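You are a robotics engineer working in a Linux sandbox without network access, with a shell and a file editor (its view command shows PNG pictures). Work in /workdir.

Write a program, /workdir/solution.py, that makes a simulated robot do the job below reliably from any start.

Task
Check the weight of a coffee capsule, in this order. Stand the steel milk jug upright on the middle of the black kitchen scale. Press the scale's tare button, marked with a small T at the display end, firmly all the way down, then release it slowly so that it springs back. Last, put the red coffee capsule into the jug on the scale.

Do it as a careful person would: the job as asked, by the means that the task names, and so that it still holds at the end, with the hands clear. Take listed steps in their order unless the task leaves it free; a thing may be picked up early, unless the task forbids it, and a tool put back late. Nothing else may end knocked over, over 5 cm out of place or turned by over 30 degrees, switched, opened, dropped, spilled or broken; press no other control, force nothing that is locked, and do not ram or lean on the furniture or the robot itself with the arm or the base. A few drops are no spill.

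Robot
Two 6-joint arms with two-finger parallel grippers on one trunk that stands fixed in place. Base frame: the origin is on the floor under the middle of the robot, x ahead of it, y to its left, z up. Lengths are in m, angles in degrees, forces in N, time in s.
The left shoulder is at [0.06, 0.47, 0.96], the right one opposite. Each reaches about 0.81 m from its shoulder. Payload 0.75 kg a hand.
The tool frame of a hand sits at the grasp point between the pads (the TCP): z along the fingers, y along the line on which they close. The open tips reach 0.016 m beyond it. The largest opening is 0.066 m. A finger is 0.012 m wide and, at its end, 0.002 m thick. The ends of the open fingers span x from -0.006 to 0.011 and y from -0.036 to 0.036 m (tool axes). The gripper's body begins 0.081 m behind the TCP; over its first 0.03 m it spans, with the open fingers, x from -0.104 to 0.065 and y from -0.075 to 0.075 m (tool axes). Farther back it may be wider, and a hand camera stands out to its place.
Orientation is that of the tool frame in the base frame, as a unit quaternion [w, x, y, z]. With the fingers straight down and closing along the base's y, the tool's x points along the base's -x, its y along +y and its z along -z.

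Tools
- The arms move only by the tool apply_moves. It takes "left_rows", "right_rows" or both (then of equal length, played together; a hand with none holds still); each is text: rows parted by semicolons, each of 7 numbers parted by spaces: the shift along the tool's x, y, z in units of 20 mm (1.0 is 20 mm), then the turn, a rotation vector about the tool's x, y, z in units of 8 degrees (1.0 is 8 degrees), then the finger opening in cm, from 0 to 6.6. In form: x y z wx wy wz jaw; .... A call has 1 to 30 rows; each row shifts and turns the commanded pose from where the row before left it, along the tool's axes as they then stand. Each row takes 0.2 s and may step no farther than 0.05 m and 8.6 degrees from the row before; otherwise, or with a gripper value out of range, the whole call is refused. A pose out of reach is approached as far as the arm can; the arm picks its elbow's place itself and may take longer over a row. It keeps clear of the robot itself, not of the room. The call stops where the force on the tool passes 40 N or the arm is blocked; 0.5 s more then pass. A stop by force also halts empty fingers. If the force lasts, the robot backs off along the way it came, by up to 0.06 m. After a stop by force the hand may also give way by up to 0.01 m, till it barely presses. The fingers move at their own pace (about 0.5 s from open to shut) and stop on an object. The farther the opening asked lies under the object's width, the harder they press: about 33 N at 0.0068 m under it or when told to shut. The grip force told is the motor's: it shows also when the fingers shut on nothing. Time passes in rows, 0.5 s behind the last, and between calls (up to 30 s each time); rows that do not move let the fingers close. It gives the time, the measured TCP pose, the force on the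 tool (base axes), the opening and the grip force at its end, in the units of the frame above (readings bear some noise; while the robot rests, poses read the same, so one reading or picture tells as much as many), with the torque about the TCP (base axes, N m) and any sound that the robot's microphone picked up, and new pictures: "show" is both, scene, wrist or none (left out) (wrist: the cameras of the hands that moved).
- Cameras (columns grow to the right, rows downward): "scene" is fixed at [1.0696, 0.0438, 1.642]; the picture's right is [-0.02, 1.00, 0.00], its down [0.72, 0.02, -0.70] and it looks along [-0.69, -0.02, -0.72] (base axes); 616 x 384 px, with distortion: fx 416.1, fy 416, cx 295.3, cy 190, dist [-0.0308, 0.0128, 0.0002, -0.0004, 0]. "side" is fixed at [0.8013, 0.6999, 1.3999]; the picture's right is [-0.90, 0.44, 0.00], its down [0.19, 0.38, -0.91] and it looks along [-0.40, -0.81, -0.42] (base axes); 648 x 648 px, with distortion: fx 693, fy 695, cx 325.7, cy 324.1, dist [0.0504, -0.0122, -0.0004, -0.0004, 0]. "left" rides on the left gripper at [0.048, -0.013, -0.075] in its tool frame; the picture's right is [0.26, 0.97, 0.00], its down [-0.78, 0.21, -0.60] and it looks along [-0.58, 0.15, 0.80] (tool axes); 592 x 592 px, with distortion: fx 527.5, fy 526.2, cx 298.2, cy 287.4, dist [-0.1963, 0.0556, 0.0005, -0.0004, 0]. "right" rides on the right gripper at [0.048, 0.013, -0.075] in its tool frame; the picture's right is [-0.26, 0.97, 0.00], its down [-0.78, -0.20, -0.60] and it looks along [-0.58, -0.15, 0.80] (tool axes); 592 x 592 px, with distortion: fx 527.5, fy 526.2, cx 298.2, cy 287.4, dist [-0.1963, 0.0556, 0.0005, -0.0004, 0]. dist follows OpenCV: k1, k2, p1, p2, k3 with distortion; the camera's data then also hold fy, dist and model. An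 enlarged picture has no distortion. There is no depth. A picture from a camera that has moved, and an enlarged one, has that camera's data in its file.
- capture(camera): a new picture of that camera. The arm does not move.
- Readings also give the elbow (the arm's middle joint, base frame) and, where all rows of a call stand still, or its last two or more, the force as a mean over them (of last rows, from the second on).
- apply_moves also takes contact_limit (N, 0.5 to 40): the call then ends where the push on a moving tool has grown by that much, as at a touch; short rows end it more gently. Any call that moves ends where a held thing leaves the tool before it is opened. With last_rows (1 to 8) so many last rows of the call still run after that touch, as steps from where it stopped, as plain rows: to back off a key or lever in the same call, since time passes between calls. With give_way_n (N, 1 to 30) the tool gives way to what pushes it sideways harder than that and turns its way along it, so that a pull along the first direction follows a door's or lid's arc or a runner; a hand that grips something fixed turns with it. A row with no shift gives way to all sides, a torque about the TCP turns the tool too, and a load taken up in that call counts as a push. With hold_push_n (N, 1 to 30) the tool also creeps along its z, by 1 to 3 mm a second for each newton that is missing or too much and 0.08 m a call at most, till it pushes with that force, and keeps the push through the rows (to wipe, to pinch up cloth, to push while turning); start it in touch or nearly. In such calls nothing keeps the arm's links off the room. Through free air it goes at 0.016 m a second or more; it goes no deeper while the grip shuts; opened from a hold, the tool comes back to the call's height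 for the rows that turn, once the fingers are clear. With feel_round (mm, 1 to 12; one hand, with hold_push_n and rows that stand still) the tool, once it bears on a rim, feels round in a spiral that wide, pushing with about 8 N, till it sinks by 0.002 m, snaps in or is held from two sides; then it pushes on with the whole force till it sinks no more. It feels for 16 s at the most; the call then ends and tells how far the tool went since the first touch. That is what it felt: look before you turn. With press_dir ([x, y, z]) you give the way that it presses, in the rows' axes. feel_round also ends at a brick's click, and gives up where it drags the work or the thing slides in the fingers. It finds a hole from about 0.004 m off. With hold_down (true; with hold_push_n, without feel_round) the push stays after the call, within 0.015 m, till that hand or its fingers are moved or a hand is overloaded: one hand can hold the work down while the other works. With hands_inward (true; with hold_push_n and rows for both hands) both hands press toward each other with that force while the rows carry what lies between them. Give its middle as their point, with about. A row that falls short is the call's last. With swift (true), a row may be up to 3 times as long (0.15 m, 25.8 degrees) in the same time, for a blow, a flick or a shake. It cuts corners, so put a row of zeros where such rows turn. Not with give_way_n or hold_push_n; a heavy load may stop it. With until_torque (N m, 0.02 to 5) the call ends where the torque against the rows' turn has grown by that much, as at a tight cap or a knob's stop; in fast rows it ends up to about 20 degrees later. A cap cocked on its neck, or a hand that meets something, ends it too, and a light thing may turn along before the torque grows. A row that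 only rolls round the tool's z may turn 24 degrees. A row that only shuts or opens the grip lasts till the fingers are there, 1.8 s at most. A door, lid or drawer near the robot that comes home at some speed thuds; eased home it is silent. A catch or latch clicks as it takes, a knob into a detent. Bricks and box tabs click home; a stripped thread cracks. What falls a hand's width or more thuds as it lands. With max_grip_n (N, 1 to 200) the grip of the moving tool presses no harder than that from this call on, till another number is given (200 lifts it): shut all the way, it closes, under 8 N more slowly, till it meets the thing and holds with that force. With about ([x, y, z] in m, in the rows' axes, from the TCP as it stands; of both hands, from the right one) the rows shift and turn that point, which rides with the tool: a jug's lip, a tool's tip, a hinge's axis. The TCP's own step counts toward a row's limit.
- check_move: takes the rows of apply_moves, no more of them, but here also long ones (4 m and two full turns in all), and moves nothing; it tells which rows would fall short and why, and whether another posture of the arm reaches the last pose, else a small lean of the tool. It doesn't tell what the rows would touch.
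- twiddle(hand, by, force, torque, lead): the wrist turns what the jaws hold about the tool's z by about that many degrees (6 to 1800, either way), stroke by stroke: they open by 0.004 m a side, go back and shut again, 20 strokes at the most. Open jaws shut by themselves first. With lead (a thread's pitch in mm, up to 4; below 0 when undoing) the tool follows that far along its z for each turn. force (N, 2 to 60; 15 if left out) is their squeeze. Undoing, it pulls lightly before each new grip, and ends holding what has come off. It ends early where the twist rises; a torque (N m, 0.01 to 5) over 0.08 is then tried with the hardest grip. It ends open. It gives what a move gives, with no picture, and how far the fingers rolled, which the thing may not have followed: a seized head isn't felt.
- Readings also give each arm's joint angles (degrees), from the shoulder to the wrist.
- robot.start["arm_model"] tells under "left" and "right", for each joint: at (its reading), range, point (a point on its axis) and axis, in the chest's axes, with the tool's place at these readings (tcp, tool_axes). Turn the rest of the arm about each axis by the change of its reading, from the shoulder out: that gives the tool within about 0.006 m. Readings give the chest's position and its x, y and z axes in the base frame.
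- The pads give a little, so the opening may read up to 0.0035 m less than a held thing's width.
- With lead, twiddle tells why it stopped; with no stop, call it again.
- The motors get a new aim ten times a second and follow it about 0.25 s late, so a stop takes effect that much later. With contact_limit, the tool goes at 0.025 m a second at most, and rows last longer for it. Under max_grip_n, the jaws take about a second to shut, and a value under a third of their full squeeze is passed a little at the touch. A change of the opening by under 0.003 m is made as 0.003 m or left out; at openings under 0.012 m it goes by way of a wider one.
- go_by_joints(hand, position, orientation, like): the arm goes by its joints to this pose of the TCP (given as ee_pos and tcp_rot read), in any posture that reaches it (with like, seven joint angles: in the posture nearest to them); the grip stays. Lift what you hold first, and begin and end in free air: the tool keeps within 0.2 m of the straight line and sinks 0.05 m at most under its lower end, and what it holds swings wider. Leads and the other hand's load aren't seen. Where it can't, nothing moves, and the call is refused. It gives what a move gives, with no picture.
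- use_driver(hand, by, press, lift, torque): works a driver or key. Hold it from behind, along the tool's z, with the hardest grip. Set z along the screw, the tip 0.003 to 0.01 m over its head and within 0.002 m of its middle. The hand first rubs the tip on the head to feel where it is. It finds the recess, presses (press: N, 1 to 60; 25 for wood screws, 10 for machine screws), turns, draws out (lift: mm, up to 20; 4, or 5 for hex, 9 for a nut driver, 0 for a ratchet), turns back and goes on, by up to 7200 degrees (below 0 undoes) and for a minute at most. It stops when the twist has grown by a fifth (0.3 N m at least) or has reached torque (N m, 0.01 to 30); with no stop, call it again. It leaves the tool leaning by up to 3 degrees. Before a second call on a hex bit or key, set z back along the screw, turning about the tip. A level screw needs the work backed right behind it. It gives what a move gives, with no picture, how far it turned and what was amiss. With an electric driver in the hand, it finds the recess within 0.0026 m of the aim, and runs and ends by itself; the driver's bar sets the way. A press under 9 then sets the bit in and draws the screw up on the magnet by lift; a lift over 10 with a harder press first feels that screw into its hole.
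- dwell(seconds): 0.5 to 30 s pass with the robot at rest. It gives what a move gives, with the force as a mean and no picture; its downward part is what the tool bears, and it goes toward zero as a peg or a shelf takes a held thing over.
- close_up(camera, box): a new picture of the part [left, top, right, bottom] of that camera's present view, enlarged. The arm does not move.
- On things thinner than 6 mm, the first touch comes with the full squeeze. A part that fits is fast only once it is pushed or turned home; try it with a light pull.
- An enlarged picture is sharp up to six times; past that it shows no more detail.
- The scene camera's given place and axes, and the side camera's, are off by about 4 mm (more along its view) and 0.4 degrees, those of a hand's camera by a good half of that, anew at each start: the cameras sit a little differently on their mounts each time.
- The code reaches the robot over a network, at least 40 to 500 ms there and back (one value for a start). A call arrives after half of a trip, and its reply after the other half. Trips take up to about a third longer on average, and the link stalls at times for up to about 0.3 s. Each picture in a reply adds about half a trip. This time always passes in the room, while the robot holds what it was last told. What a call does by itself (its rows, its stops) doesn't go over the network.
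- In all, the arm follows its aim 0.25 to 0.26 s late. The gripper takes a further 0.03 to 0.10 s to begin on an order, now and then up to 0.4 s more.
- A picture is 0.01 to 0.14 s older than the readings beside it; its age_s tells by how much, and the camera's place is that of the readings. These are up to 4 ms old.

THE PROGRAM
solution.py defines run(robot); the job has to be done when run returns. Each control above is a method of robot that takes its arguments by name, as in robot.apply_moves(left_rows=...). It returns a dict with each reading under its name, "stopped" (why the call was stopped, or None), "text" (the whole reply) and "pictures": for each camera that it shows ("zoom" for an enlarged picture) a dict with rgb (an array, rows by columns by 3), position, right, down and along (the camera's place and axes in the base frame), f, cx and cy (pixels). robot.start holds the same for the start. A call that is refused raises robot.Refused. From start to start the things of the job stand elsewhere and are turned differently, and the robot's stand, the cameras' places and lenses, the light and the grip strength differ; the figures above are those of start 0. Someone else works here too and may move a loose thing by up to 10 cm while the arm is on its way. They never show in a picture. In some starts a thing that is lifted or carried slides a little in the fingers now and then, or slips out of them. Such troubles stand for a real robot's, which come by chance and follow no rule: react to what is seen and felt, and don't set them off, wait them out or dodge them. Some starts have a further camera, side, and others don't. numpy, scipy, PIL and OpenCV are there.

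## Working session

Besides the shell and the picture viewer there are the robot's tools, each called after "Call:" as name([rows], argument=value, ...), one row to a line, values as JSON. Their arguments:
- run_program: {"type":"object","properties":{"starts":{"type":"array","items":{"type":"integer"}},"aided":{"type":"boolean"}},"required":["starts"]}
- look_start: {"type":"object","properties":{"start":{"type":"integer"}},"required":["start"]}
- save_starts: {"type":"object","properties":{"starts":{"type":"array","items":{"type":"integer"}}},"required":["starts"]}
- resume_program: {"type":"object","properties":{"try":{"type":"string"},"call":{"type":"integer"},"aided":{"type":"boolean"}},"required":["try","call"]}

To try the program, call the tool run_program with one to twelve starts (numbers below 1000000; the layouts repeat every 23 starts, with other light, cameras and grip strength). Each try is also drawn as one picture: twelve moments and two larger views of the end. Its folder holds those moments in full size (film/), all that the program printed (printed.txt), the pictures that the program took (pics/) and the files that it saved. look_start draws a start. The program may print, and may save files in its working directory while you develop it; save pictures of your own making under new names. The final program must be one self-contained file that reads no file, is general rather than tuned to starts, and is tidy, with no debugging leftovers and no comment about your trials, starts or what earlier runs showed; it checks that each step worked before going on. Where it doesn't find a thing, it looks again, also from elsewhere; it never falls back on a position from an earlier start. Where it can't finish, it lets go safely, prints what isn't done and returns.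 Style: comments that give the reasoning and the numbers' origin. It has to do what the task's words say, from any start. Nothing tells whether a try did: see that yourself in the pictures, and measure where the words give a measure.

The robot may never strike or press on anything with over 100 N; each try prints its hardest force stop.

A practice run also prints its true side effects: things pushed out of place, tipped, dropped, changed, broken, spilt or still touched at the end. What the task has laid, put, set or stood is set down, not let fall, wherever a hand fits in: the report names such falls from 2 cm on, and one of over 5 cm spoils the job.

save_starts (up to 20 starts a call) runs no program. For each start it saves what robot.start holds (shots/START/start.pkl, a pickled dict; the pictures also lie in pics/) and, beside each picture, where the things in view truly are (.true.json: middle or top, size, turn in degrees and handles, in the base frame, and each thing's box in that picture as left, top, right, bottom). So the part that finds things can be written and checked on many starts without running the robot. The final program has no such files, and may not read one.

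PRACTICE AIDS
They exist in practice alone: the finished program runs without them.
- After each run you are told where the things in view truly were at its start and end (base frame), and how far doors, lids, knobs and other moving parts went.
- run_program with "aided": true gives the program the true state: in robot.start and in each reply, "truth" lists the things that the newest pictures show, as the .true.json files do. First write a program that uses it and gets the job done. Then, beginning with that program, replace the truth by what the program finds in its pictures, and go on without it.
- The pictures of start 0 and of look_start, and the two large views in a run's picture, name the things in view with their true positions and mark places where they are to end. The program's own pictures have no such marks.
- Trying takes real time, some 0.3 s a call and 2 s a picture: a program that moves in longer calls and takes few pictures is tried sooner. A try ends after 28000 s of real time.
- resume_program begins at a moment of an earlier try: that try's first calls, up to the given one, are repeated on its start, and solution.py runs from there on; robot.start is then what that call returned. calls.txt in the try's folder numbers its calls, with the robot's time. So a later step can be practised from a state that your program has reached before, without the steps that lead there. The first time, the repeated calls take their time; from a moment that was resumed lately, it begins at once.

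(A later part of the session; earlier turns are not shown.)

Call:
run_program(starts=[0,1,2,7,8,12,14,15,21,25,35,38], aided=true)

```text
start 0: the program ran to its end; ended at 132 s after 62 calls; force stops 0; side effects: none; picture: runs/020_start0/film.png
truly, at the start (base frame, m): milk pitcher middle [0.426, -0.132, 0.945], turned -67.0 degrees; kitchen scale pan top [0.673, 0.18, 0.918], turned -90.0 degrees; kitchen scale tare button middle [0.569, 0.125, 0.919], slid to -0.0 (shut 0.0, open 0.002); coffee capsule middle [0.556, -0.076, 0.913], turned 91.0 degrees
truly, at the end (base frame, m): milk pitcher middle [0.679, 0.156, 0.963], turned -61.0 degrees; kitchen scale pan top [0.673, 0.18, 0.918], turned -90.0 degrees; kitchen scale tare button middle [0.569, 0.125, 0.919], slid to -0.0 (shut 0.0, open 0.002); coffee capsule middle [0.556, -0.076, 0.913], turned 91.0 degrees; kitchen scale middle [0.655, 0.18, 0.909], turned -90.0 degrees; saucer middle [0.665, -0.12, 0.91], turned -90.0 degrees
truly, parts that move: kitchen scale tare button slides from 0 (shut) to 2 (open) mm: -0 at the start, -0 to -0 on the way, -0 at the end
Trouble: the jug has been moved.
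RESULT dist 0.678 radial 1.5 lateral -8.9
Traceback (most recent call last):
  File "solution.py", line 1627, in run
    try: _run(robot)
         ~~~~^^^^^^^
  File "solution.py", line 1537, in run
    job.work()
    ~~~~~~~~^^
  File "solution.py", line 1526, in work
    if self.step():
       ~~~~~~~~~^^
  File "solution.py", line 1601, in new
    try: r = old(s, *a, **k)
             ~~~^^^^^^^^^^^^
  File "solution.py", line 1495, in step
    self.tare()
    ~~~~~~~~~^^
  File "solution.py", line 1642, in stop
    print('RESULT dist %.3f radial %.1f lateral %.1f' % (d, e @ u, e @ (-u[1], u[0]))); raise KeyError
                                                                                        ^^^^^^^^^^^^^^
KeyError

start 1: the program ran to its end; ended at 71 s after 36 calls; force stops 0; side effects: none; picture: runs/020_start1/film.png
truly, at the start (base frame, m): milk pitcher middle [0.313, -0.128, 0.945], turned -135.0 degrees; kitchen scale pan top [0.628, 0.078, 0.918], turned -90.0 degrees; kitchen scale tare button middle [0.524, 0.023, 0.919], slid to -0.0 (shut 0.0, open 0.002); coffee capsule middle [0.541, -0.082, 0.913], turned -24.0 degrees; kitchen scale middle [0.61, 0.078, 0.909], turned -90.0 degrees; saucer middle [0.62, -0.222, 0.91], turned -90.0 degrees
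truly, at the end (base frame, m): milk pitcher middle [0.628, 0.056, 0.963], turned -76.0 degrees; kitchen scale pan top [0.628, 0.078, 0.918], turned -90.0 degrees; kitchen scale tare button middle [0.524, 0.023, 0.919], slid to -0.0 (shut 0.0, open 0.002); coffee capsule middle [0.541, -0.082, 0.913], turned -24.0 degrees; kitchen scale middle [0.61, 0.078, 0.909], turned -90.0 degrees; teaspoon middle [0.62, -0.48, 0.907], turned -6.0 degrees; saucer middle [0.62, -0.222, 0.91], turned -90.0 degrees
truly, parts that move: kitchen scale tare button slides from 0 (shut) to 2 (open) mm: -0 at the start, -0 to -0 on the way, -0 at the end
RESULT dist 0.690 radial -0.6 lateral -6.5
Traceback (most recent call last):
  File "solution.py", line 1627, in run
    try: _run(robot)
         ~~~~^^^^^^^
  File "solution.py", line 1537, in run
    job.work()
    ~~~~~~~~^^
  File "solution.py", line 1526, in work
    if self.step():
       ~~~~~~~~~^^
  File "solution.py", line 1601, in new
    try: r = old(s, *a, **k)
             ~~~^^^^^^^^^^^^
  File "solution.py", line 1495, in step
    self.tare()
    ~~~~~~~~~^^
  File "solution.py", line 1642, in stop
    print('RESULT dist %.3f radial %.1f lateral %.1f' % (d, e @ u, e @ (-u[1], u[0]))); raise KeyError
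                                                                                        ^^^^^^^^^^^^^^
KeyError

start 2: the program ran to its end; ended at 86 s after 50 calls; force stops 0; side effects: none; picture: runs/020_start2/film.png
truly, at the start (base frame, m): milk pitcher middle [0.452, -0.164, 0.945], turned -52.0 degrees; kitchen scale pan top [0.616, 0.03, 0.918], turned -90.0 degrees; kitchen scale tare button middle [0.512, -0.025, 0.919], slid to -0.0 (shut 0.0, open 0.002); coffee capsule middle [0.666, -0.11, 0.913], turned -135.0 degrees; saucer middle [0.608, -0.27, 0.91], turned -90.0 degrees; kitchen scale middle [0.598, 0.03, 0.909], turned -90.0 degrees
truly, at the end (base frame, m): milk pitcher middle [0.573, 0.046, 0.963], turned -63.0 degrees; kitchen scale pan top [0.616, 0.03, 0.918], turned -90.0 degrees; kitchen scale tare button middle [0.512, -0.025, 0.919], slid to -0.0 (shut 0.0, open 0.002); coffee capsule middle [0.666, -0.11, 0.913], turned -135.0 degrees; kitchen scale middle [0.598, 0.03, 0.909], turned -90.0 degrees
truly, parts that move: kitchen scale tare button slides from 0 (shut) to 2 (open) mm: -0 at the start, -0 to -0 on the way, -0 at the end
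RESULT dist 0.709 radial -59.6 lateral -6.8
Traceback (most recent call last):
  File "solution.py", line 1627, in run
    try: _run(robot)
         ~~~~^^^^^^^
  File "solution.py", line 1537, in run
    job.work()
    ~~~~~~~~^^
  File "solution.py", line 1526, in work
    if self.step():
       ~~~~~~~~~^^
  File "solution.py", line 1601, in new
    try: r = old(s, *a, **k)
             ~~~^^^^^^^^^^^^
  File "solution.py", line 1492, in step
    if not self.push_jug():
           ~~~~~~~~~~~~~^^
  File "solution.py", line 1427, in push_jug
    tools = self.plan_push(arm) if self.belief.on_scale("jug") else None
            ~~~~~~~~~~~~~~^^^^^
  File "solution.py", line 1642, in stop
    print('RESULT dist %.3f radial %.1f lateral %.1f' % (d, e @ u, e @ (-u[1], u[0]))); raise KeyError
                                                                                        ^^^^^^^^^^^^^^
KeyError

start 7: the program ran to its end; ended at 88 s after 49 calls; force stops 0; side effects: none; picture: runs/020_start7/film.png
truly, at the start (base frame, m): milk pitcher middle [0.362, -0.122, 0.945], turned 136.0 degrees; kitchen scale pan top [0.628, 0.117, 0.918], turned -90.0 degrees; kitchen scale tare button middle [0.524, 0.062, 0.919], slid to -0.0 (shut 0.0, open 0.002); coffee capsule middle [0.45, 0.063, 0.913], turned 159.0 degrees; teaspoon middle [0.62, -0.38, 0.907], turned -6.0 degrees
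truly, at the end (base frame, m): milk pitcher middle [0.62, 0.127, 0.963], turned 115.0 degrees; kitchen scale pan top [0.628, 0.117, 0.918], turned -90.0 degrees; kitchen scale tare button middle [0.524, 0.062, 0.919], slid to -0.0 (shut 0.0, open 0.002); coffee capsule middle [0.45, 0.063, 0.913], turned 159.0 degrees; kitchen scale middle [0.61, 0.117, 0.909], turned -90.0 degrees; saucer middle [0.62, -0.183, 0.91], turned -90.0 degrees; teaspoon middle [0.62, -0.38, 0.907], turned -6.0 degrees
truly, parts that move: kitchen scale tare button slides from 0 (shut) to 2 (open) mm: -0 at the start, -0 to -0 on the way, -0 at the end
RESULT dist 0.669 radial 2.6 lateral -5.3
Traceback (most recent call last):
  File "solution.py", line 1627, in run
    try: _run(robot)
         ~~~~^^^^^^^
  File "solution.py", line 1537, in run
    job.work()
    ~~~~~~~~^^
  File "solution.py", line 1526, in work
    if self.step():
       ~~~~~~~~~^^
  File "solution.py", line 1601, in new
    try: r = old(s, *a, **k)
             ~~~^^^^^^^^^^^^
  File "solution.py", line 1495, in step
    self.tare()
    ~~~~~~~~~^^
  File "solution.py", line 1642, in stop
    print('RESULT dist %.3f radial %.1f lateral %.1f' % (d, e @ u, e @ (-u[1], u[0]))); raise KeyError
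                                                                                        ^^^^^^^^^^^^^^
KeyError

start 8: the program ran to its end; ended at 124 s after 65 calls; force stops 0; side effects: none; picture: runs/020_start8/film.png
truly, at the start (base frame, m): milk pitcher middle [0.427, -0.088, 0.945], turned 69.0 degrees; kitchen scale pan top [0.685, 0.18, 0.918], turned -90.0 degrees; kitchen scale tare button middle [0.581, 0.125, 0.919], slid to -0.0 (shut 0.0, open 0.002); coffee capsule middle [0.656, 0.035, 0.913], turned -68.0 degrees
truly, at the end (base frame, m): milk pitcher middle [0.679, 0.188, 0.963], turned 117.0 degrees; kitchen scale pan top [0.685, 0.18, 0.918], turned -90.0 degrees; kitchen scale tare button middle [0.581, 0.125, 0.919], slid to -0.0 (shut 0.0, open 0.002); coffee capsule middle [0.656, 0.035, 0.913], turned -68.0 degrees; kitchen scale middle [0.667, 0.18, 0.909], turned -90.0 degrees; saucer middle [0.677, -0.12, 0.91], turned -90.0 degrees
truly, parts that move: kitchen scale tare button slides from 0 (shut) to 2 (open) mm: -0 at the start, -0 to -0 on the way, -0 at the end
Trouble: the jug has been moved.
RESULT dist 0.689 radial 5.0 lateral -6.1
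Traceback (most recent call last):
  File "solution.py", line 1627, in run
    try: _run(robot)
         ~~~~^^^^^^^
  File "solution.py", line 1537, in run
    job.work()
    ~~~~~~~~^^
  File "solution.py", line 1526, in work
    if self.step():
       ~~~~~~~~~^^
  File "solution.py", line 1601, in new
    try: r = old(s, *a, **k)
             ~~~^^^^^^^^^^^^
  File "solution.py", line 1495, in step
    self.tare()
    ~~~~~~~~~^^
  File "solution.py", line 1642, in stop
    print('RESULT dist %.3f radial %.1f lateral %.1f' % (d, e @ u, e @ (-u[1], u[0]))); raise KeyError
                                                                                        ^^^^^^^^^^^^^^
KeyError

start 12: the program ran to its end; ended at 95 s after 50 calls; force stops 0; side effects: none; picture: runs/020_start12/film.png
truly, at the start (base frame, m): milk pitcher middle [0.459, -0.115, 0.945], turned 146.0 degrees; kitchen scale pan top [0.692, 0.18, 0.918], turned -90.0 degrees; kitchen scale tare button middle [0.588, 0.125, 0.919], slid to -0.0 (shut 0.0, open 0.002); coffee capsule middle [0.506, 0.001, 0.913], turned 61.0 degrees
truly, at the end (base frame, m): milk pitcher middle [0.684, 0.183, 0.963], turned 119.0 degrees; kitchen scale pan top [0.692, 0.18, 0.918], turned -90.0 degrees; kitchen scale tare button middle [0.588, 0.125, 0.919], slid to -0.0 (shut 0.0, open 0.002); coffee capsule middle [0.506, 0.001, 0.913], turned 61.0 degrees; kitchen scale middle [0.674, 0.18, 0.909], turned -90.0 degrees; saucer middle [0.684, -0.12, 0.91], turned -90.0 degrees; server lid middle [0.933, 0.083, 1.017], turned -86.0 degrees
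truly, parts that move: kitchen scale tare button slides from 0 (shut) to 2 (open) mm: -0 at the start, -0 to -0 on the way, -0 at the end
RESULT dist 0.695 radial 5.6 lateral -11.0
Traceback (most recent call last):
  File "solution.py", line 1627, in run
    try: _run(robot)
         ~~~~^^^^^^^
  File "solution.py", line 1537, in run
    job.work()
    ~~~~~~~~^^
  File "solution.py", line 1526, in work
    if self.step():
       ~~~~~~~~~^^
  File "solution.py", line 1601, in new
    try: r = old(s, *a, **k)
             ~~~^^^^^^^^^^^^
  File "solution.py", line 1495, in step
    self.tare()
    ~~~~~~~~~^^
  File "solution.py", line 1642, in stop
    print('RESULT dist %.3f radial %.1f lateral %.1f' % (d, e @ u, e @ (-u[1], u[0]))); raise KeyError
                                                                                        ^^^^^^^^^^^^^^
KeyError

start 14: the program ran to its end; ended at 95 s after 54 calls; force stops 0; side effects: none; picture: runs/020_start14/film.png
truly, at the start (base frame, m): milk pitcher middle [0.428, -0.113, 0.945], turned -17.0 degrees; kitchen scale pan top [0.628, 0.084, 0.918], turned -90.0 degrees; kitchen scale tare button middle [0.524, 0.029, 0.919], slid to -0.0 (shut 0.0, open 0.002); coffee capsule middle [0.627, -0.051, 0.913], turned -116.0 degrees; kitchen scale middle [0.61, 0.084, 0.909], turned -90.0 degrees
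truly, at the end (base frame, m): milk pitcher middle [0.641, 0.066, 0.963], turned -45.0 degrees; kitchen scale pan top [0.628, 0.084, 0.918], turned -90.0 degrees; kitchen scale tare button middle [0.524, 0.029, 0.919], slid to -0.0 (shut 0.0, open 0.002); coffee capsule middle [0.627, -0.051, 0.913], turned -116.0 degrees; kitchen scale middle [0.61, 0.084, 0.909], turned -90.0 degrees; teaspoon middle [0.62, -0.48, 0.907], turned -6.0 degrees; saucer middle [0.62, -0.216, 0.91], turned -90.0 degrees
truly, parts that move: kitchen scale tare button slides from 0 (shut) to 2 (open) mm: -0 at the start, -0 to -0 on the way, -0 at the end
RESULT dist 0.687 radial 3.7 lateral -4.3
Traceback (most recent call last):
  File "solution.py", line 1627, in run
    try: _run(robot)
         ~~~~^^^^^^^
  File "solution.py", line 1537, in run
    job.work()
    ~~~~~~~~^^
  File "solution.py", line 1526, in work
    if self.step():
       ~~~~~~~~~^^
  File "solution.py", line 1601, in new
    try: r = old(s, *a, **k)
             ~~~^^^^^^^^^^^^
  File "solution.py", line 1495, in step
    self.tare()
    ~~~~~~~~~^^
  File "solution.py", line 1642, in stop
    print('RESULT dist %.3f radial %.1f lateral %.1f' % (d, e @ u, e @ (-u[1], u[0]))); raise KeyError
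                                                                                        ^^^^^^^^^^^^^^
KeyError

start 15: the program ran to its end; ended at 110 s after 64 calls; force stops 0; side effects: none; picture: runs/020_start15/film.png
truly, at the start (base frame, m): milk pitcher middle [0.521, -0.041, 0.945], turned 91.0 degrees; kitchen scale pan top [0.694, 0.18, 0.918], turned -90.0 degrees; kitchen scale tare button middle [0.59, 0.125, 0.919], slid to -0.0 (shut 0.0, open 0.002); coffee capsule middle [0.617, 0.025, 0.913], turned 54.0 degrees
truly, at the end (base frame, m): milk pitcher middle [0.685, 0.187, 0.963], turned 118.0 degrees; kitchen scale pan top [0.694, 0.18, 0.918], turned -90.0 degrees; kitchen scale tare button middle [0.59, 0.125, 0.919], slid to -0.0 (shut 0.0, open 0.002); coffee capsule middle [0.617, 0.025, 0.913], turned 54.0 degrees; kitchen scale middle [0.676, 0.18, 0.909], turned -90.0 degrees; saucer middle [0.686, -0.12, 0.91], turned -90.0 degrees; server lid middle [0.933, 0.083, 1.017], turned -86.0 degrees
truly, parts that move: kitchen scale tare button slides from 0 (shut) to 2 (open) mm: -0 at the start, -0 to -0 on the way, -0 at the end
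Trouble: the jug has been moved.
RESULT dist 0.697 radial 2.8 lateral -8.0
Traceback (most recent call last):
  File "solution.py", line 1627, in run
    try: _run(robot)
         ~~~~^^^^^^^
  File "solution.py", line 1537, in run
    job.work()
    ~~~~~~~~^^
  File "solution.py", line 1526, in work
    if self.step():
       ~~~~~~~~~^^
  File "solution.py", line 1601, in new
    try: r = old(s, *a, **k)
             ~~~^^^^^^^^^^^^
  File "solution.py", line 1495, in step
    self.tare()
    ~~~~~~~~~^^
  File "solution.py", line 1642, in stop
    print('RESULT dist %.3f radial %.1f lateral %.1f' % (d, e @ u, e @ (-u[1], u[0]))); raise KeyError
                                                                                        ^^^^^^^^^^^^^^
KeyError

start 21: the program ran to its end; ended at 54 s after 32 calls; force stops 0; side effects: none; picture: runs/020_start21/film.png
truly, at the start (base frame, m): milk pitcher middle [0.432, -0.093, 0.945], turned -68.0 degrees; kitchen scale pan top [0.628, 0.093, 0.918], turned -90.0 degrees; kitchen scale tare button middle [0.524, 0.038, 0.919], slid to -0.0 (shut 0.0, open 0.002); coffee capsule middle [0.626, -0.074, 0.913], turned -148.0 degrees; kitchen scale middle [0.61, 0.093, 0.909], turned -90.0 degrees
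truly, at the end (base frame, m): milk pitcher middle [0.632, 0.083, 0.963], turned -56.0 degrees; kitchen scale pan top [0.628, 0.093, 0.918], turned -90.0 degrees; kitchen scale tare button middle [0.524, 0.038, 0.919], slid to -0.0 (shut 0.0, open 0.002); coffee capsule middle [0.626, -0.074, 0.913], turned -148.0 degrees; kitchen scale middle [0.61, 0.093, 0.909], turned -90.0 degrees; teaspoon middle [0.62, -0.48, 0.907], turned -6.0 degrees; saucer middle [0.62, -0.207, 0.91], turned -90.0 degrees
truly, parts that move: kitchen scale tare button slides from 0 (shut) to 2 (open) mm: -0 at the start, -0 to -0 on the way, -0 at the end
RESULT dist 0.682 radial -7.3 lateral 0.6
Traceback (most recent call last):
  File "solution.py", line 1627, in run
    try: _run(robot)
         ~~~~^^^^^^^
  File "solution.py", line 1537, in run
    job.work()
    ~~~~~~~~^^
  File "solution.py", line 1526, in work
    if self.step():
       ~~~~~~~~~^^
  File "solution.py", line 1601, in new
    try: r = old(s, *a, **k)
             ~~~^^^^^^^^^^^^
  File "solution.py", line 1495, in step
    self.tare()
    ~~~~~~~~~^^
  File "solution.py", line 1642, in stop
    print('RESULT dist %.3f radial %.1f lateral %.1f' % (d, e @ u, e @ (-u[1], u[0]))); raise KeyError
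                                                                                        ^^^^^^^^^^^^^^
KeyError

start 25: the program ran to its end; ended at 213 s after 94 calls; force stops 0; side effects: none; picture: runs/020_start25/film.png
truly, at the start (base frame, m): milk pitcher middle [0.452, -0.164, 0.945], turned -52.0 degrees; kitchen scale pan top [0.616, 0.03, 0.918], turned -90.0 degrees; kitchen scale tare button middle [0.512, -0.025, 0.919], slid to -0.0 (shut 0.0, open 0.002); coffee capsule middle [0.666, -0.11, 0.913], turned -135.0 degrees
truly, at the end (base frame, m): milk pitcher middle [0.571, 0.039, 0.963], turned -70.0 degrees; kitchen scale pan top [0.616, 0.03, 0.918], turned -90.0 degrees; kitchen scale tare button middle [0.512, -0.025, 0.919], slid to -0.0 (shut 0.0, open 0.002); coffee capsule middle [0.666, -0.11, 0.913], turned -135.0 degrees; kitchen scale middle [0.598, 0.03, 0.909], turned -90.0 degrees
truly, parts that move: kitchen scale tare button slides from 0 (shut) to 2 (open) mm: -0 at the start, -0 to -0 on the way, -0 at the end
Trouble: the jug is not in the fingers.
Trouble: the right arm stopped in row 1 (right hand): the held thing left the tool; the commanded pose is now the measured one.
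Trouble: the left arm stopped in row 8 (left hand): the held thing left the tool; the commanded pose is now the measured one.
RESULT dist 0.709 radial -55.8 lateral -11.7
Traceback (most recent call last):
  File "solution.py", line 1627, in run
    try: _run(robot)
         ~~~~^^^^^^^
  File "solution.py", line 1537, in run
    job.work()
    ~~~~~~~~^^
  File "solution.py", line 1526, in work
    if self.step():
       ~~~~~~~~~^^
  File "solution.py", line 1601, in new
    try: r = old(s, *a, **k)
             ~~~^^^^^^^^^^^^
  File "solution.py", line 1492, in step
    if not self.push_jug():
           ~~~~~~~~~~~~~^^
  File "solution.py", line 1427, in push_jug
    tools = self.plan_push(arm) if self.belief.on_scale("jug") else None
            ~~~~~~~~~~~~~~^^^^^
  File "solution.py", line 1642, in stop
    print('RESULT dist %.3f radial %.1f lateral %.1f' % (d, e @ u, e @ (-u[1], u[0]))); raise KeyError
                                                                                        ^^^^^^^^^^^^^^
KeyError

start 35: the program ran to its end; ended at 107 s after 53 calls; force stops 0; side effects: none; picture: runs/020_start35/film.png
truly, at the start (base frame, m): milk pitcher middle [0.459, -0.115, 0.945], turned 146.0 degrees; kitchen scale pan top [0.692, 0.18, 0.918], turned -90.0 degrees; kitchen scale tare button middle [0.588, 0.125, 0.919], slid to -0.0 (shut 0.0, open 0.002); coffee capsule middle [0.506, 0.001, 0.913], turned 61.0 degrees
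truly, at the end (base frame, m): milk pitcher middle [0.682, 0.185, 0.963], turned 115.0 degrees; kitchen scale pan top [0.692, 0.18, 0.918], turned -90.0 degrees; kitchen scale tare button middle [0.588, 0.125, 0.919], slid to -0.0 (shut 0.0, open 0.002); coffee capsule middle [0.506, 0.001, 0.913], turned 61.0 degrees; kitchen scale middle [0.674, 0.18, 0.909], turned -90.0 degrees; saucer middle [0.684, -0.12, 0.91], turned -90.0 degrees; server lid middle [0.933, 0.083, 1.017], turned -86.0 degrees
truly, parts that move: kitchen scale tare button slides from 0 (shut) to 2 (open) mm: -0 at the start, -0 to -0 on the way, -0 at the end
RESULT dist 0.695 radial 2.2 lateral -11.0
Traceback (most recent call last):
  File "solution.py", line 1627, in run
    try: _run(robot)
         ~~~~^^^^^^^
  File "solution.py", line 1537, in run
    job.work()
    ~~~~~~~~^^
  File "solution.py", line 1526, in work
    if self.step():
       ~~~~~~~~~^^
  File "solution.py", line 1601, in new
    try: r = old(s, *a, **k)
             ~~~^^^^^^^^^^^^
  File "solution.py", line 1495, in step
    self.tare()
    ~~~~~~~~~^^
  File "solution.py", line 1642, in stop
    print('RESULT dist %.3f radial %.1f lateral %.1f' % (d, e @ u, e @ (-u[1], u[0]))); raise KeyError
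                                                                                        ^^^^^^^^^^^^^^
KeyError

start 38: the program ran to its end; ended at 110 s after 52 calls; force stops 1, the hardest at 40 N; side effects: none; picture: runs/020_start38/film.png
truly, at the start (base frame, m): milk pitcher middle [0.521, -0.041, 0.945], turned 91.0 degrees; kitchen scale pan top [0.694, 0.18, 0.918], turned -90.0 degrees; kitchen scale tare button middle [0.59, 0.125, 0.919], slid to -0.0 (shut 0.0, open 0.002); coffee capsule middle [0.617, 0.025, 0.913], turned 54.0 degrees
truly, at the end (base frame, m): milk pitcher middle [0.676, 0.189, 0.963], turned 134.0 degrees; kitchen scale pan top [0.694, 0.18, 0.918], turned -90.0 degrees; kitchen scale tare button middle [0.59, 0.125, 0.919], slid to -0.0 (shut 0.0, open 0.002); coffee capsule middle [0.617, 0.025, 0.913], turned 54.0 degrees; kitchen scale middle [0.676, 0.18, 0.909], turned -90.0 degrees; saucer middle [0.686, -0.12, 0.91], turned -90.0 degrees; server lid middle [0.933, 0.083, 1.017], turned -86.0 degrees
truly, parts that move: kitchen scale tare button slides from 0 (shut) to 2 (open) mm: -0 at the start, -0 to -0 on the way, -0 at the end
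RESULT dist 0.697 radial -3.8 lateral -5.7
Traceback (most recent call last):
  File "solution.py", line 1627, in run
    try: _run(robot)
         ~~~~^^^^^^^
  File "solution.py", line 1537, in run
    job.work()
    ~~~~~~~~^^
  File "solution.py", line 1526, in work
    if self.step():
       ~~~~~~~~~^^
  File "solution.py", line 1601, in new
    try: r = old(s, *a, **k)
             ~~~^^^^^^^^^^^^
  File "solution.py", line 1495, in step
    self.tare()
    ~~~~~~~~~^^
  File "solution.py", line 1642, in stop
    print('RESULT dist %.3f radial %.1f lateral %.1f' % (d, e @ u, e @ (-u[1], u[0]))); raise KeyError
                                                                                        ^^^^^^^^^^^^^^
KeyError
```

```bash
cd /workdir; ls; wc -l src/*; cat dev/build.sh; cat src/10_geometry.py src/20_arm.py
```

```text
debug.txt
dev
pics
runs
shots
solution.py
src
start0
  136 src/10_geometry.py
  100 src/20_arm.py
  307 src/30_vision.py
  205 src/40_belief.py
  186 src/50_station.py
  180 src/55_looker.py
  192 src/60_planner.py
  238 src/70_job.py
 1544 total
#!/bin/bash
# usage: build.sh [appendix files...]
cd /workdir; cat src/[0-9]*.py > dev/sol.py; cat dev/sol.py "$@" > solution.py
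import copy

import cv2
import numpy as np
from scipy.spatial.transform import Rotation

DEG = np.pi / 180
X, Y, Z = 0, 1, 2


class Trouble(Exception):
    """A step that cannot be done; its text tells why."""


# ---------------------------------------------------------------- poses
# Poses are 4x4 matrices, in metres and radians. Most helpers also take stacks of them.

def shift(x=0.0, y=0.0, z=0.0):
    pose = np.tile(np.eye(4), np.broadcast(x, y, z).shape + (1, 1))
    pose[..., X, 3], pose[..., Y, 3], pose[..., Z, 3] = x, y, z
    return pose


def turn(axis, angle):
    pose = np.tile(np.eye(4), np.shape(angle) + (1, 1))
    i, j = (axis + 1) % 3, (axis + 2) % 3
    pose[..., i, i] = pose[..., j, j] = np.cos(angle)
    pose[..., j, i], pose[..., i, j] = np.sin(angle), -np.sin(angle)
    return pose


def pose_of(position, rotation):
    pose = shift(*position)
    pose[:3, :3] = rotation.as_matrix()
    return pose


def from_step(step):
    """The pose for a shift and a rotation vector."""
    return pose_of(step[:3], Rotation.from_rotvec(step[3:]))


def step_between(a, b):
    """The shift and rotation vector, in a's axes, that lead from pose a to pose b."""
    pose = np.linalg.inv(a) @ b
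    return np.r_[pose[:3, 3], Rotation.from_matrix(pose[:3, :3]).as_rotvec()]


def place(pose, points):
    """Points given in the frame of a pose, in the frame that the pose is given in."""
    return points @ np.swapaxes(pose[..., :3, :3], -1, -2) + pose[..., None, :3, 3]


def norm(vectors):
    return np.linalg.norm(vectors, axis=-1)


def wrap(angle):
    return (angle + np.pi) % (2 * np.pi) - np.pi


def bearing(vector):
    return np.arctan2(vector[..., Y], vector[..., X])


def combinations(*degrees):
    """Every combination of these lists of angles, as one flat array in radians for each."""
    return [angles.ravel() * DEG for angles in np.meshgrid(*degrees)]


# ---------------------------------------------------------------- the arms' build
# Lengths and ranges follow robot.start["arm_model"]. Joints here are: waist, rise of the
# upper arm, bend of the elbow, forearm roll, wrist pitch and wrist roll.

SHOULDER = {"left": np.array([0.06, 0.47, 0.96]), "right": np.array([0.06, -0.47, 0.96])}
WAIST, RISE, BEND = 0, 1, 2
UPPER_ARM, FOREARM, HAND_LENGTH = 0.3058, 0.300, 0.200
# The ranges are cut by about 4 degrees to leave room for corrections. Elbow and wrist pitch
# stay farther from straight, where the arm would lose a direction of motion.
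LOWEST = np.array([-150, 12, 15, -150, 10, -171]) * DEG
HIGHEST = np.array([150, 150, 150, 150, 122, 171]) * DEG
FLANGE_TO_TOOL = shift(HAND_LENGTH) @ turn(Y, 90 * DEG)


def forward(side, joints):
    """The tool's pose at these joint angles."""
    waist, rise, bend, roll, pitch, spin = np.moveaxis(joints, -1, 0)
    return (shift(*SHOULDER[side]) @ turn(Z, waist) @ turn(Y, -rise) @ shift(UPPER_ARM)
            @ turn(Y, bend) @ shift(FOREARM) @ turn(X, roll) @ turn(Y, pitch) @ turn(X, spin)
            @ FLANGE_TO_TOOL)


def inverse(side, tool):
    """The elbow-up joint angles for a tool pose. Out of reach, the bend comes out below 0."""
    flange = tool @ np.linalg.inv(FLANGE_TO_TOOL)
    wrist = flange[..., :3, 3] - SHOULDER[side]
    cosine = (norm(wrist) ** 2 - UPPER_ARM ** 2 - FOREARM ** 2) / (2 * UPPER_ARM * FOREARM)
    bend = np.arccos(np.clip(cosine, -1, 1)) - np.maximum(cosine - 1, 0)
    rise = np.arcsin(wrist[..., Z] / norm(wrist)) + np.arctan2(
        FOREARM * np.sin(bend), UPPER_ARM + FOREARM * np.cos(bend))
    waist = bearing(wrist)
    rest = turn(Y, rise - bend) @ turn(Z, -waist) @ flange
    return np.stack([waist, rise, bend, np.arctan2(rest[..., Y, X], -rest[..., Z, X]),
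                     np.arccos(np.clip(rest[..., X, X], -1, 1)),
                     np.arctan2(rest[..., X, Y], rest[..., X, Z])], axis=-1)


def leeway(joints):
    """How far the tightest joint is from the end of its range; below 0 if beyond it."""
    return np.minimum(joints - LOWEST, HIGHEST - joints).min(axis=-1)


# A fingertip as its own camera shows it, in tool axes: it ends at z = 15.2 mm and spans
# x = -1.2 to 8.1 mm. Toward the palm the finger widens by these slopes, to -x and +x,
# and its inner and outer faces draw away from the other finger.
TIP_Z, TIP_BACK, TIP_FRONT, TIP_THICKNESS = 0.0152, -0.0012, 0.0081, 0.0025
SLOPE_BACK, SLOPE_FRONT, SLOPE_INNER, SLOPE_OUTER = 0.357, 0.21, 0.096, 0.418
TIPS = shift((TIP_BACK + TIP_FRONT) / 2, 0, TIP_Z)
WIDE_OPEN = 0.066


def finger_corners(opening, side, back):
    """The four corners of a finger's cross-section, `back` metres behind its tip."""
    back = np.asarray(back, float)
    xs = TIP_BACK - SLOPE_BACK * back, TIP_FRONT + SLOPE_FRONT * back
    ys = 0.0003 + SLOPE_INNER * back, TIP_THICKNESS + SLOPE_OUTER * back
    return np.array([np.stack([x, side * (opening / 2 + y), TIP_Z - back], axis=-1)
                     for x in xs for y in ys])


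def hand_at(point, heading, lean, roll=0.0):
    """The tool pose with the middle of the fingertips at a point. The fingers point down,
    and forward along `heading` by `lean`; without roll the hand's camera is underneath."""
    point = np.asarray(point, float)
    return (shift(point[..., X], point[..., Y], point[..., Z]) @ turn(Z, heading)
            @ turn(Y, np.pi - np.asarray(lean)) @ turn(Z, roll) @ np.linalg.inv(TIPS))


# ---------------------------------------------------------------- moving an arm

# A moving joint trails its aim by its friction, and shoulder and elbow also sag. These are
# the measured means; each arm learns what differs from them as it moves.
FRICTION = np.array([0.22, 1.1, 0.62, 0.35, 0.35, 0.35]) * DEG


def sag(joints):
    upper, fore = np.cos(joints[RISE]), np.cos(joints[RISE] - joints[BEND])
    return np.array([0, 0.25 - 1.11 * upper - 1.17 * fore, 0.5, 0, 0, 0]) * DEG


class Arm:
    """Drives one arm through joint angles, so that its readings come to rest at them."""

    def __init__(self, robot, side):
        self.robot, self.side = robot, side
        self.heard = ""                     # the sounds of its moves, since last cleared
        self.read(robot.start)
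        self.jaw = WIDE_OPEN
        self.aim = self.tool                # the commanded pose, which rows go on from
        self.lead_range = np.array([-FRICTION, FRICTION])
        start = View(side, robot.start["pictures"][side])
        self.mount = np.linalg.inv(self.tool) @ start.pose

    def read(self, reply):
        w, x, y, z = reply[f"{self.side}_tcp_rot"]
        self.tool = pose_of(reply[f"{self.side}_ee_pos"], Rotation.from_quat([x, y, z, w]))
        self.joints = inverse(self.side, self.tool)
        self.posture = [float(angle) for angle in reply[f"{self.side}_joint angles"]]
        self.opening = reply[f"{self.side}_opening"]
        self.heard += str(reply.get("heard") or "")

    def go_by_joints(self, tool):
        """Moves in free air and leaves the commanded pose known for certain."""
        x, y, z, w = Rotation.from_matrix(tool[:3, :3]).as_quat().tolist()
        try:
            reply = self.robot.go_by_joints(hand=self.side, position=tool[:3, 3].tolist(),
                                            orientation=[w, x, y, z], like=self.posture)
        except self.robot.Refused:
            return
        self.read(reply)
        self.aim = self.tool if reply["stopped"] else tool

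    def play(self, aims, pace, **options):
        """Commands these joint angles in turn, at `pace` metres a row at most.
        Gives the reason if the arm was stopped."""
        rows, poses = [], [self.aim]
        last = inverse(self.side, self.aim)
        for aim in aims:
            # Steps stay a little under the 8.6 degrees that a row may turn.
            ends = forward(self.side, np.linspace(last, aim, 9))
            steps = np.array([step_between(a, b) for a, b in zip(ends, ends[1:])])
            count = len(steps) * max(norm(steps[:, :3]).max() / pace,
                                     norm(steps[:, 3:]).max() / (7 * DEG))
            poses.extend(forward(self.side, np.linspace(last, aim, int(count) + 2)[1:]))
            last = aim
        for a, b in zip(poses, poses[1:]):
            row = step_between(a, b) / np.repeat([0.02, 8 * DEG], 3)
            rows.append(" ".join(f"{value:.5f}" for value in [*row, self.jaw * 100]))
        for first in range(0, len(rows), 30):
            batch = rows[first:first + 30]
            reply = self.robot.apply_moves(**{f"{self.side}_rows": ";".join(batch)}, **options)
            self.read(reply)
            self.aim = poses[first + len(batch)]
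            if reply["stopped"]:
                # A stop leaves the commanded pose unsure by a centimetre. A small move by the
                # joints, 2 degrees up, sets it anew and clears whatever was touched.
                self.aim = self.tool
                self.go_by_joints(forward(self.side, self.joints + 2 * DEG * np.eye(6)[RISE]))
                return reply["stopped"]
        return None

    def follow(self, path, pace=0.03, learn=True):
        """Moves through a list of joint angles. Gives the reason if the arm was stopped."""
        at, aims = self.joints, []
        lead = inverse(self.side, self.aim) - at + sag(at)
        for joints in path:
            # A joint that turns back must have its aim swung through the friction first.
            # The factor 20 has that done within the first 0.1 degrees.
            swung = np.clip(lead + 20 * (joints - at), *self.lead_range)
            if np.any(abs(swung - lead) > FRICTION) and abs(joints - at).max() > 3 * DEG:
                aims.append(at - sag(at) + swung)
            at, lead = joints, swung
            aims.append(at - sag(at) + lead)
        stopped = self.play(aims, pace)
        if learn and not stopped:
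            # Half of the miss is taken as lasting, since it also holds noise; part of that
            # is taken to hold for the other direction as well, as a load's sag does.
            miss = np.clip(at - self.joints, -DEG, DEG)
            sliding = np.isclose(lead, self.lead_range)
            self.lead_range += miss * (0.5 * sliding + 0.2 * sliding[::-1])
            self.lead_range[1] = np.maximum(self.lead_range[1], self.lead_range[0] + FRICTION / 2)
        return stopped

    def set_jaw(self, opening, force=200):
        self.jaw = opening
        self.play([inverse(self.side, self.aim)], 0.03, max_grip_n=force)
```

```bash
cd /workdir; cat src/60_planner.py
```

```text
# ---------------------------------------------------------------- choosing hands and grasps

APPROACH = 0.05                             # hands line up this far back along their fingers
LIFT = 0.055                                # clears the scale even if the jug slides 3 cm down
# The fingers come in about 1.5 cm off each side of the jug's wall, and 1 cm off the capsule's cup.
OPENING = {"jug": 0.036, "capsule": 0.046}
PUSH_OPENING = 0.056                        # the tips then meet the jug 45 degrees to each side
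# Leaning adds reach; past 50 degrees the hand's camera would come down on the worktop.
LEANS = np.arange(0, 51, 5)


def jug_grasps():
    """Hand poses in the jug's frame, their leans and their costs.

    The jug is too wide for the hand, so its wall is pinched, clear of handle and spout. Held
    so, it stays upright if the grip falters; held by the handle, it would swing and tip over.
    The hand leans along the wall, with the covered part of the pads centred on it. That part
    grows longer with the lean and the wall is curved, so a leaning hand goes in less deep."""
    azimuth, heading, lean = combinations(np.outer((1, -1), np.arange(50, 131, 10)).ravel(),
                                          (90, -90), LEANS)
    tips = np.stack(np.broadcast_arrays(JUG_RIM - 0.001, 0.008 * np.tan(lean) * np.sign(heading),
                                        JUG_HEIGHT - 0.023 + 0.009 * lean), axis=-1)
    return turn(Z, azimuth) @ hand_at(tips, heading, lean), lean, 0.3 * np.cos(azimuth) ** 2


def capsule_grasps(lying):
    """The same for the capsule: by its cup, with the tips 1 cm up, clear of the flange.
    On its side it is best taken across its axis, else along it."""
    heading, lean = combinations(np.arange(0, 360, 10), LEANS)
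    costs = lying * (0.5 * np.sin(heading) ** 2 + 1.5 * np.sin(2 * heading) ** 2)
    return hand_at((0, 0, 0.015), heading, lean) @ shift(z=0.006), lean, costs


def lean_cost(name, lean):
    """Past 30 degrees the pads only wedge on the jug's curved wall, and it twists in them."""
    return 0.7 * lean + (name == "jug") * np.maximum(lean / (6 * DEG) - 4.5, 0) ** 2


class Planner(Looker):
    """Weighs the ways to do a step. A cost of 1 is a slight drawback, 4 a real risk."""

    RELAY_COST, WORST_COST = 2.0, 14.0
    YAWS = np.arange(0, 360, 15) * DEG

    def pan(self):
        return self.belief.thing("scale") @ shift(*PAN)

    def worker(self):
        """The arm that works at the scale: the one whose shoulder is nearer."""
        return min(self.arms.values(), key=lambda arm: norm(self.pan()[:3, 3] - SHOULDER[arm.side]))

    def strain(self, arm, tools):
        """The cost of reaching these poses and of lining up behind them. A stretched arm is
        less exact and reads much friction, so an elbow bend of 30 degrees costs 1."""
        joints = self.belief.joints(arm.side, np.stack([tools, tools @ shift(z=-APPROACH)]))
        spare = leeway(joints)
        cost = np.maximum(3 - joints[..., BEND] / (15 * DEG), 0) ** 2
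        return np.where(spare > 0, cost + np.maximum(1 - spare / (10 * DEG), 0), np.inf).max(axis=0)

    def crowding(self, arm, tools, opening, ignore):
        """The cost of what is near a hand that comes to these poses and leaves them:
        1 for a gap of 1 cm, 4 for a touch."""
        lined_up = tools @ shift(z=-APPROACH)
        stages = np.stack([tools, tools @ shift(z=-APPROACH / 2), lined_up,
                           self.lifted(arm, tools, LIFT), self.lifted(arm, lined_up, LIFT)])
        return np.maximum(2 - self.clearance(arm, stages, opening, ignore).min(axis=0) / 0.01, 0) ** 2

    def pick_costs(self, arm, name, ways):
        tools = self.belief.thing(name) @ ways
        costs = self.strain(arm, tools) + 0.4 * (arm is not self.busy)      # no idle change of arms
        near = np.isfinite(costs)
        if near.any():
            costs[near] += self.crowding(arm, tools[near], OPENING[name], [name])
        return costs

    def best_carry(self, arm, name, ways, costs, goals, goal_costs):
        """The cheapest pair of a grasp and a place to set the thing down with it."""
        chosen = np.flatnonzero(costs <= costs.min() + 5)
        turning = abs(wrap(bearing(goals[:, :3, X]) - self.belief[name][2]))
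        totals = (costs[chosen, None] + self.strain(arm, goals @ ways[chosen, None])
                  + goal_costs + turning / (600 * DEG))
        # Crowding is slow to reckon, so only the best are tested for it.
        way, goal = np.unravel_index(np.argsort(totals, axis=None)[:300], totals.shape)
        grasps = ways[chosen[way]]
        totals = totals[way, goal] + self.crowding(arm, goals[goal] @ grasps, OPENING[name], [name])
        best = totals.argmin()
        return totals[best], arm, grasps[best], goals[goal[best]]

    def pan_goals(self, short):
        """The jug's poses on the pan, or `short` of its middle toward the working arm, and
        their costs. The foot stays on the glass and off the display, and the handle should
        not stand in the way to the button."""
        scale = self.belief.thing("scale")
        toward = place(np.linalg.inv(scale), SHOULDER[self.worker().side][None])[0, :2] - PAN[:2]
        room = np.array([-DISPLAY[X] - DISPLAY_HALF[X], SCALE_HALF[Y]]) - JUG_FOOT - 0.005
        spot = np.clip(PAN[:2] + short * toward / norm(toward), -room, room)
        off_button = abs(wrap(self.YAWS - bearing(BUTTON - PAN)))
        return (scale @ shift(*spot, SCALE_TOP) @ turn(Z, self.YAWS),
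                np.maximum(1 - off_button / (70 * DEG), 0) + self.RELAY_COST * (short > 0))

    def relay_goals(self, arm, name):
        """Poses on bare worktop where this arm can leave a thing and the working arm can take
        it over, with their costs."""
        worker, (x, y) = self.worker(), np.mgrid[0.2:0.75:0.015, -0.5:0.5:0.015].reshape(2, -1)
        radius, grip = (JUG_FOOT, 0.07) if name == "jug" else (CAPSULE_FLANGE[0, 0], 0.01)
        spots = np.c_[x, y, np.full(len(x), self.belief.table)]
        room = self.gap(spots, [name]) - radius
        spots, room = spots[room > 0.012], room[room > 0.012]

        def reaching(arm):
            heading = bearing(spots - SHOULDER[arm.side])
            return np.min([self.strain(arm, hand_at(spots + (0, 0, grip), heading, lean))
                           + lean_cost(name, lean) for lean in LEANS * DEG], axis=0)

        way = norm(spots - self.belief.thing(name)[:3, 3]) + norm(self.pan()[:3, 3] - spots)
        costs = (self.RELAY_COST + reaching(worker) + np.maximum(2 - room / 0.02, 0) ** 2
                 + (way - way.min(initial=1)) / 0.3)
        best = np.argsort(costs + reaching(arm))[:12]
        # With handle and spout in line with the working arm, the wall is free on both sides.
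        askance = self.YAWS - bearing(spots[best] - SHOULDER[worker.side])[:, None]
        return ((shift(*spots[best].T)[:, None] @ turn(Z, self.YAWS)).reshape(-1, 4, 4),
                (costs[best, None] + 0.3 * np.sin(askance) ** 2).ravel())

    def plan(self, name):
        """The next move of a thing: its cost, the arm, the grasp, and the pose to set it down
        at, which is None for the jug's inside. If the working arm cannot well take the thing
        and bring it there in one go, either arm first puts it where it can. If the pan is far,
        the jug is set on the scale short of it, to be pushed the rest of the way."""
        worker = self.worker()
        ways, leans, costs = (jug_grasps() if name == "jug" else
                              capsule_grasps(self.belief.found[name] is lying_capsule_outline))
        picks = {arm: costs + lean_cost(name, leans) + self.pick_costs(arm, name, ways)
                 for arm in self.arms.values()}
        direct = picks[worker].min()
        options = [(direct, worker, ways[picks[worker].argmin()], None)]
        for arm, pick in picks.items():
            if pick.min() + self.RELAY_COST < direct:
                goals, goal_costs = self.relay_goals(arm, name)
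                if len(goals):
                    options.append(self.best_carry(arm, name, ways, pick, goals, goal_costs))
        if name == "jug" and direct == min(option[0] for option in options) < np.inf:
            options = [self.best_carry(worker, name, ways, picks[worker], *self.pan_goals(short))
                       for short in (0.0, 0.035, 0.06)]
        return min(options, key=lambda option: option[0])

    def plan_push(self, arm):
        """The first and last pose of a push of the jug to the pan's middle; None if there is no
        easy one. The open fingertips cradle it, which centres it between them. They bear on it
        25 mm up, where it cannot tip, and come down behind the reach of its handle."""
        jug, pan = self.belief.thing("jug")[:3, 3], self.pan()[:3, 3]
        # The tips' upper corners lead their middle by 5 mm.
        cradle = np.sqrt(JUG_FOOT ** 2 - (PUSH_OPENING / 2) ** 2) + 0.005
        behind = np.array([[-HANDLE[:, 0].max() - 0.02, 0, 0.025], [-cradle, 0, 0.025]])
        tools = (shift(*np.transpose([jug, pan])) @ turn(Z, bearing(pan - jug))
                 @ hand_at(behind, 0, 45 * DEG))
        cost = self.strain(arm, tools).max() + self.crowding(arm, tools, PUSH_OPENING, ["jug"]).max()
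        return tools if cost < 4 else None

    def plan_press(self, arm):
        """The pose, in the scale's frame, with the shut fingertips' lowest edge on the button."""
        scale = self.belief.thing("scale")
        button = place(scale, BUTTON[None])[0]
        heading, lean, roll = combinations(np.arange(-45, 46, 15), np.arange(10, 51, 5),
                                           np.arange(-60, 61, 20))
        tools = hand_at(button, bearing(button - SHOULDER[arm.side]) + heading, lean, roll)
        corners = place(tools, np.concatenate([finger_corners(0, side, 0) for side in (1, -1)]))
        lowest = np.exp((button[Z] - corners[..., Z:]) / 0.001)     # those within a millimetre count
        tools[:, :3, 3] += button - (corners * lowest).sum(axis=1) / lowest.sum(axis=1)
        costs = (self.strain(arm, tools) + lean + 0.5 * abs(roll) + 0.2 * abs(heading)
                 + self.crowding(arm, tools, 0.03, ["scale", "clutter"]))
        if costs.min() > self.WORST_COST:
            raise Trouble("the hand has no safe way to the tare button")
        return np.linalg.inv(scale) @ tools[costs.argmin()]

    def plan_drop(self, arm, opening):
        """The pose with the capsule as deep in the jug as the fingers go at this opening.
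        They widen too fast to reach the bottom."""
        mouth = self.middle("jug")
        heading, lean = combinations(np.arange(-30, 31, 15), np.arange(0, 66, 5))
        tools = hand_at(mouth, bearing(mouth - SHOULDER[arm.side]) + heading, lean) @ shift(z=0.007)
        points = place(tools, hand_points(opening)) - mouth
        # All that comes within 6 mm of the wall, or over the handle, stays 4 mm over the rim.
        radius = norm(points[..., :2])
        over_jug = (radius > JUG_RIM - 0.006) & (radius < HANDLE[:, 0].max() + 0.015)
        depth = np.where(over_jug, points[..., Z], np.inf).min(axis=1) - 0.004
        tools[:, Z, 3] -= depth
        costs = self.strain(arm, tools) - depth / 0.02 + 0.2 * abs(heading)
        if costs.min() > self.WORST_COST:
            raise Trouble("the hand cannot reach into the jug")
        return tools[costs.argmin()]
```

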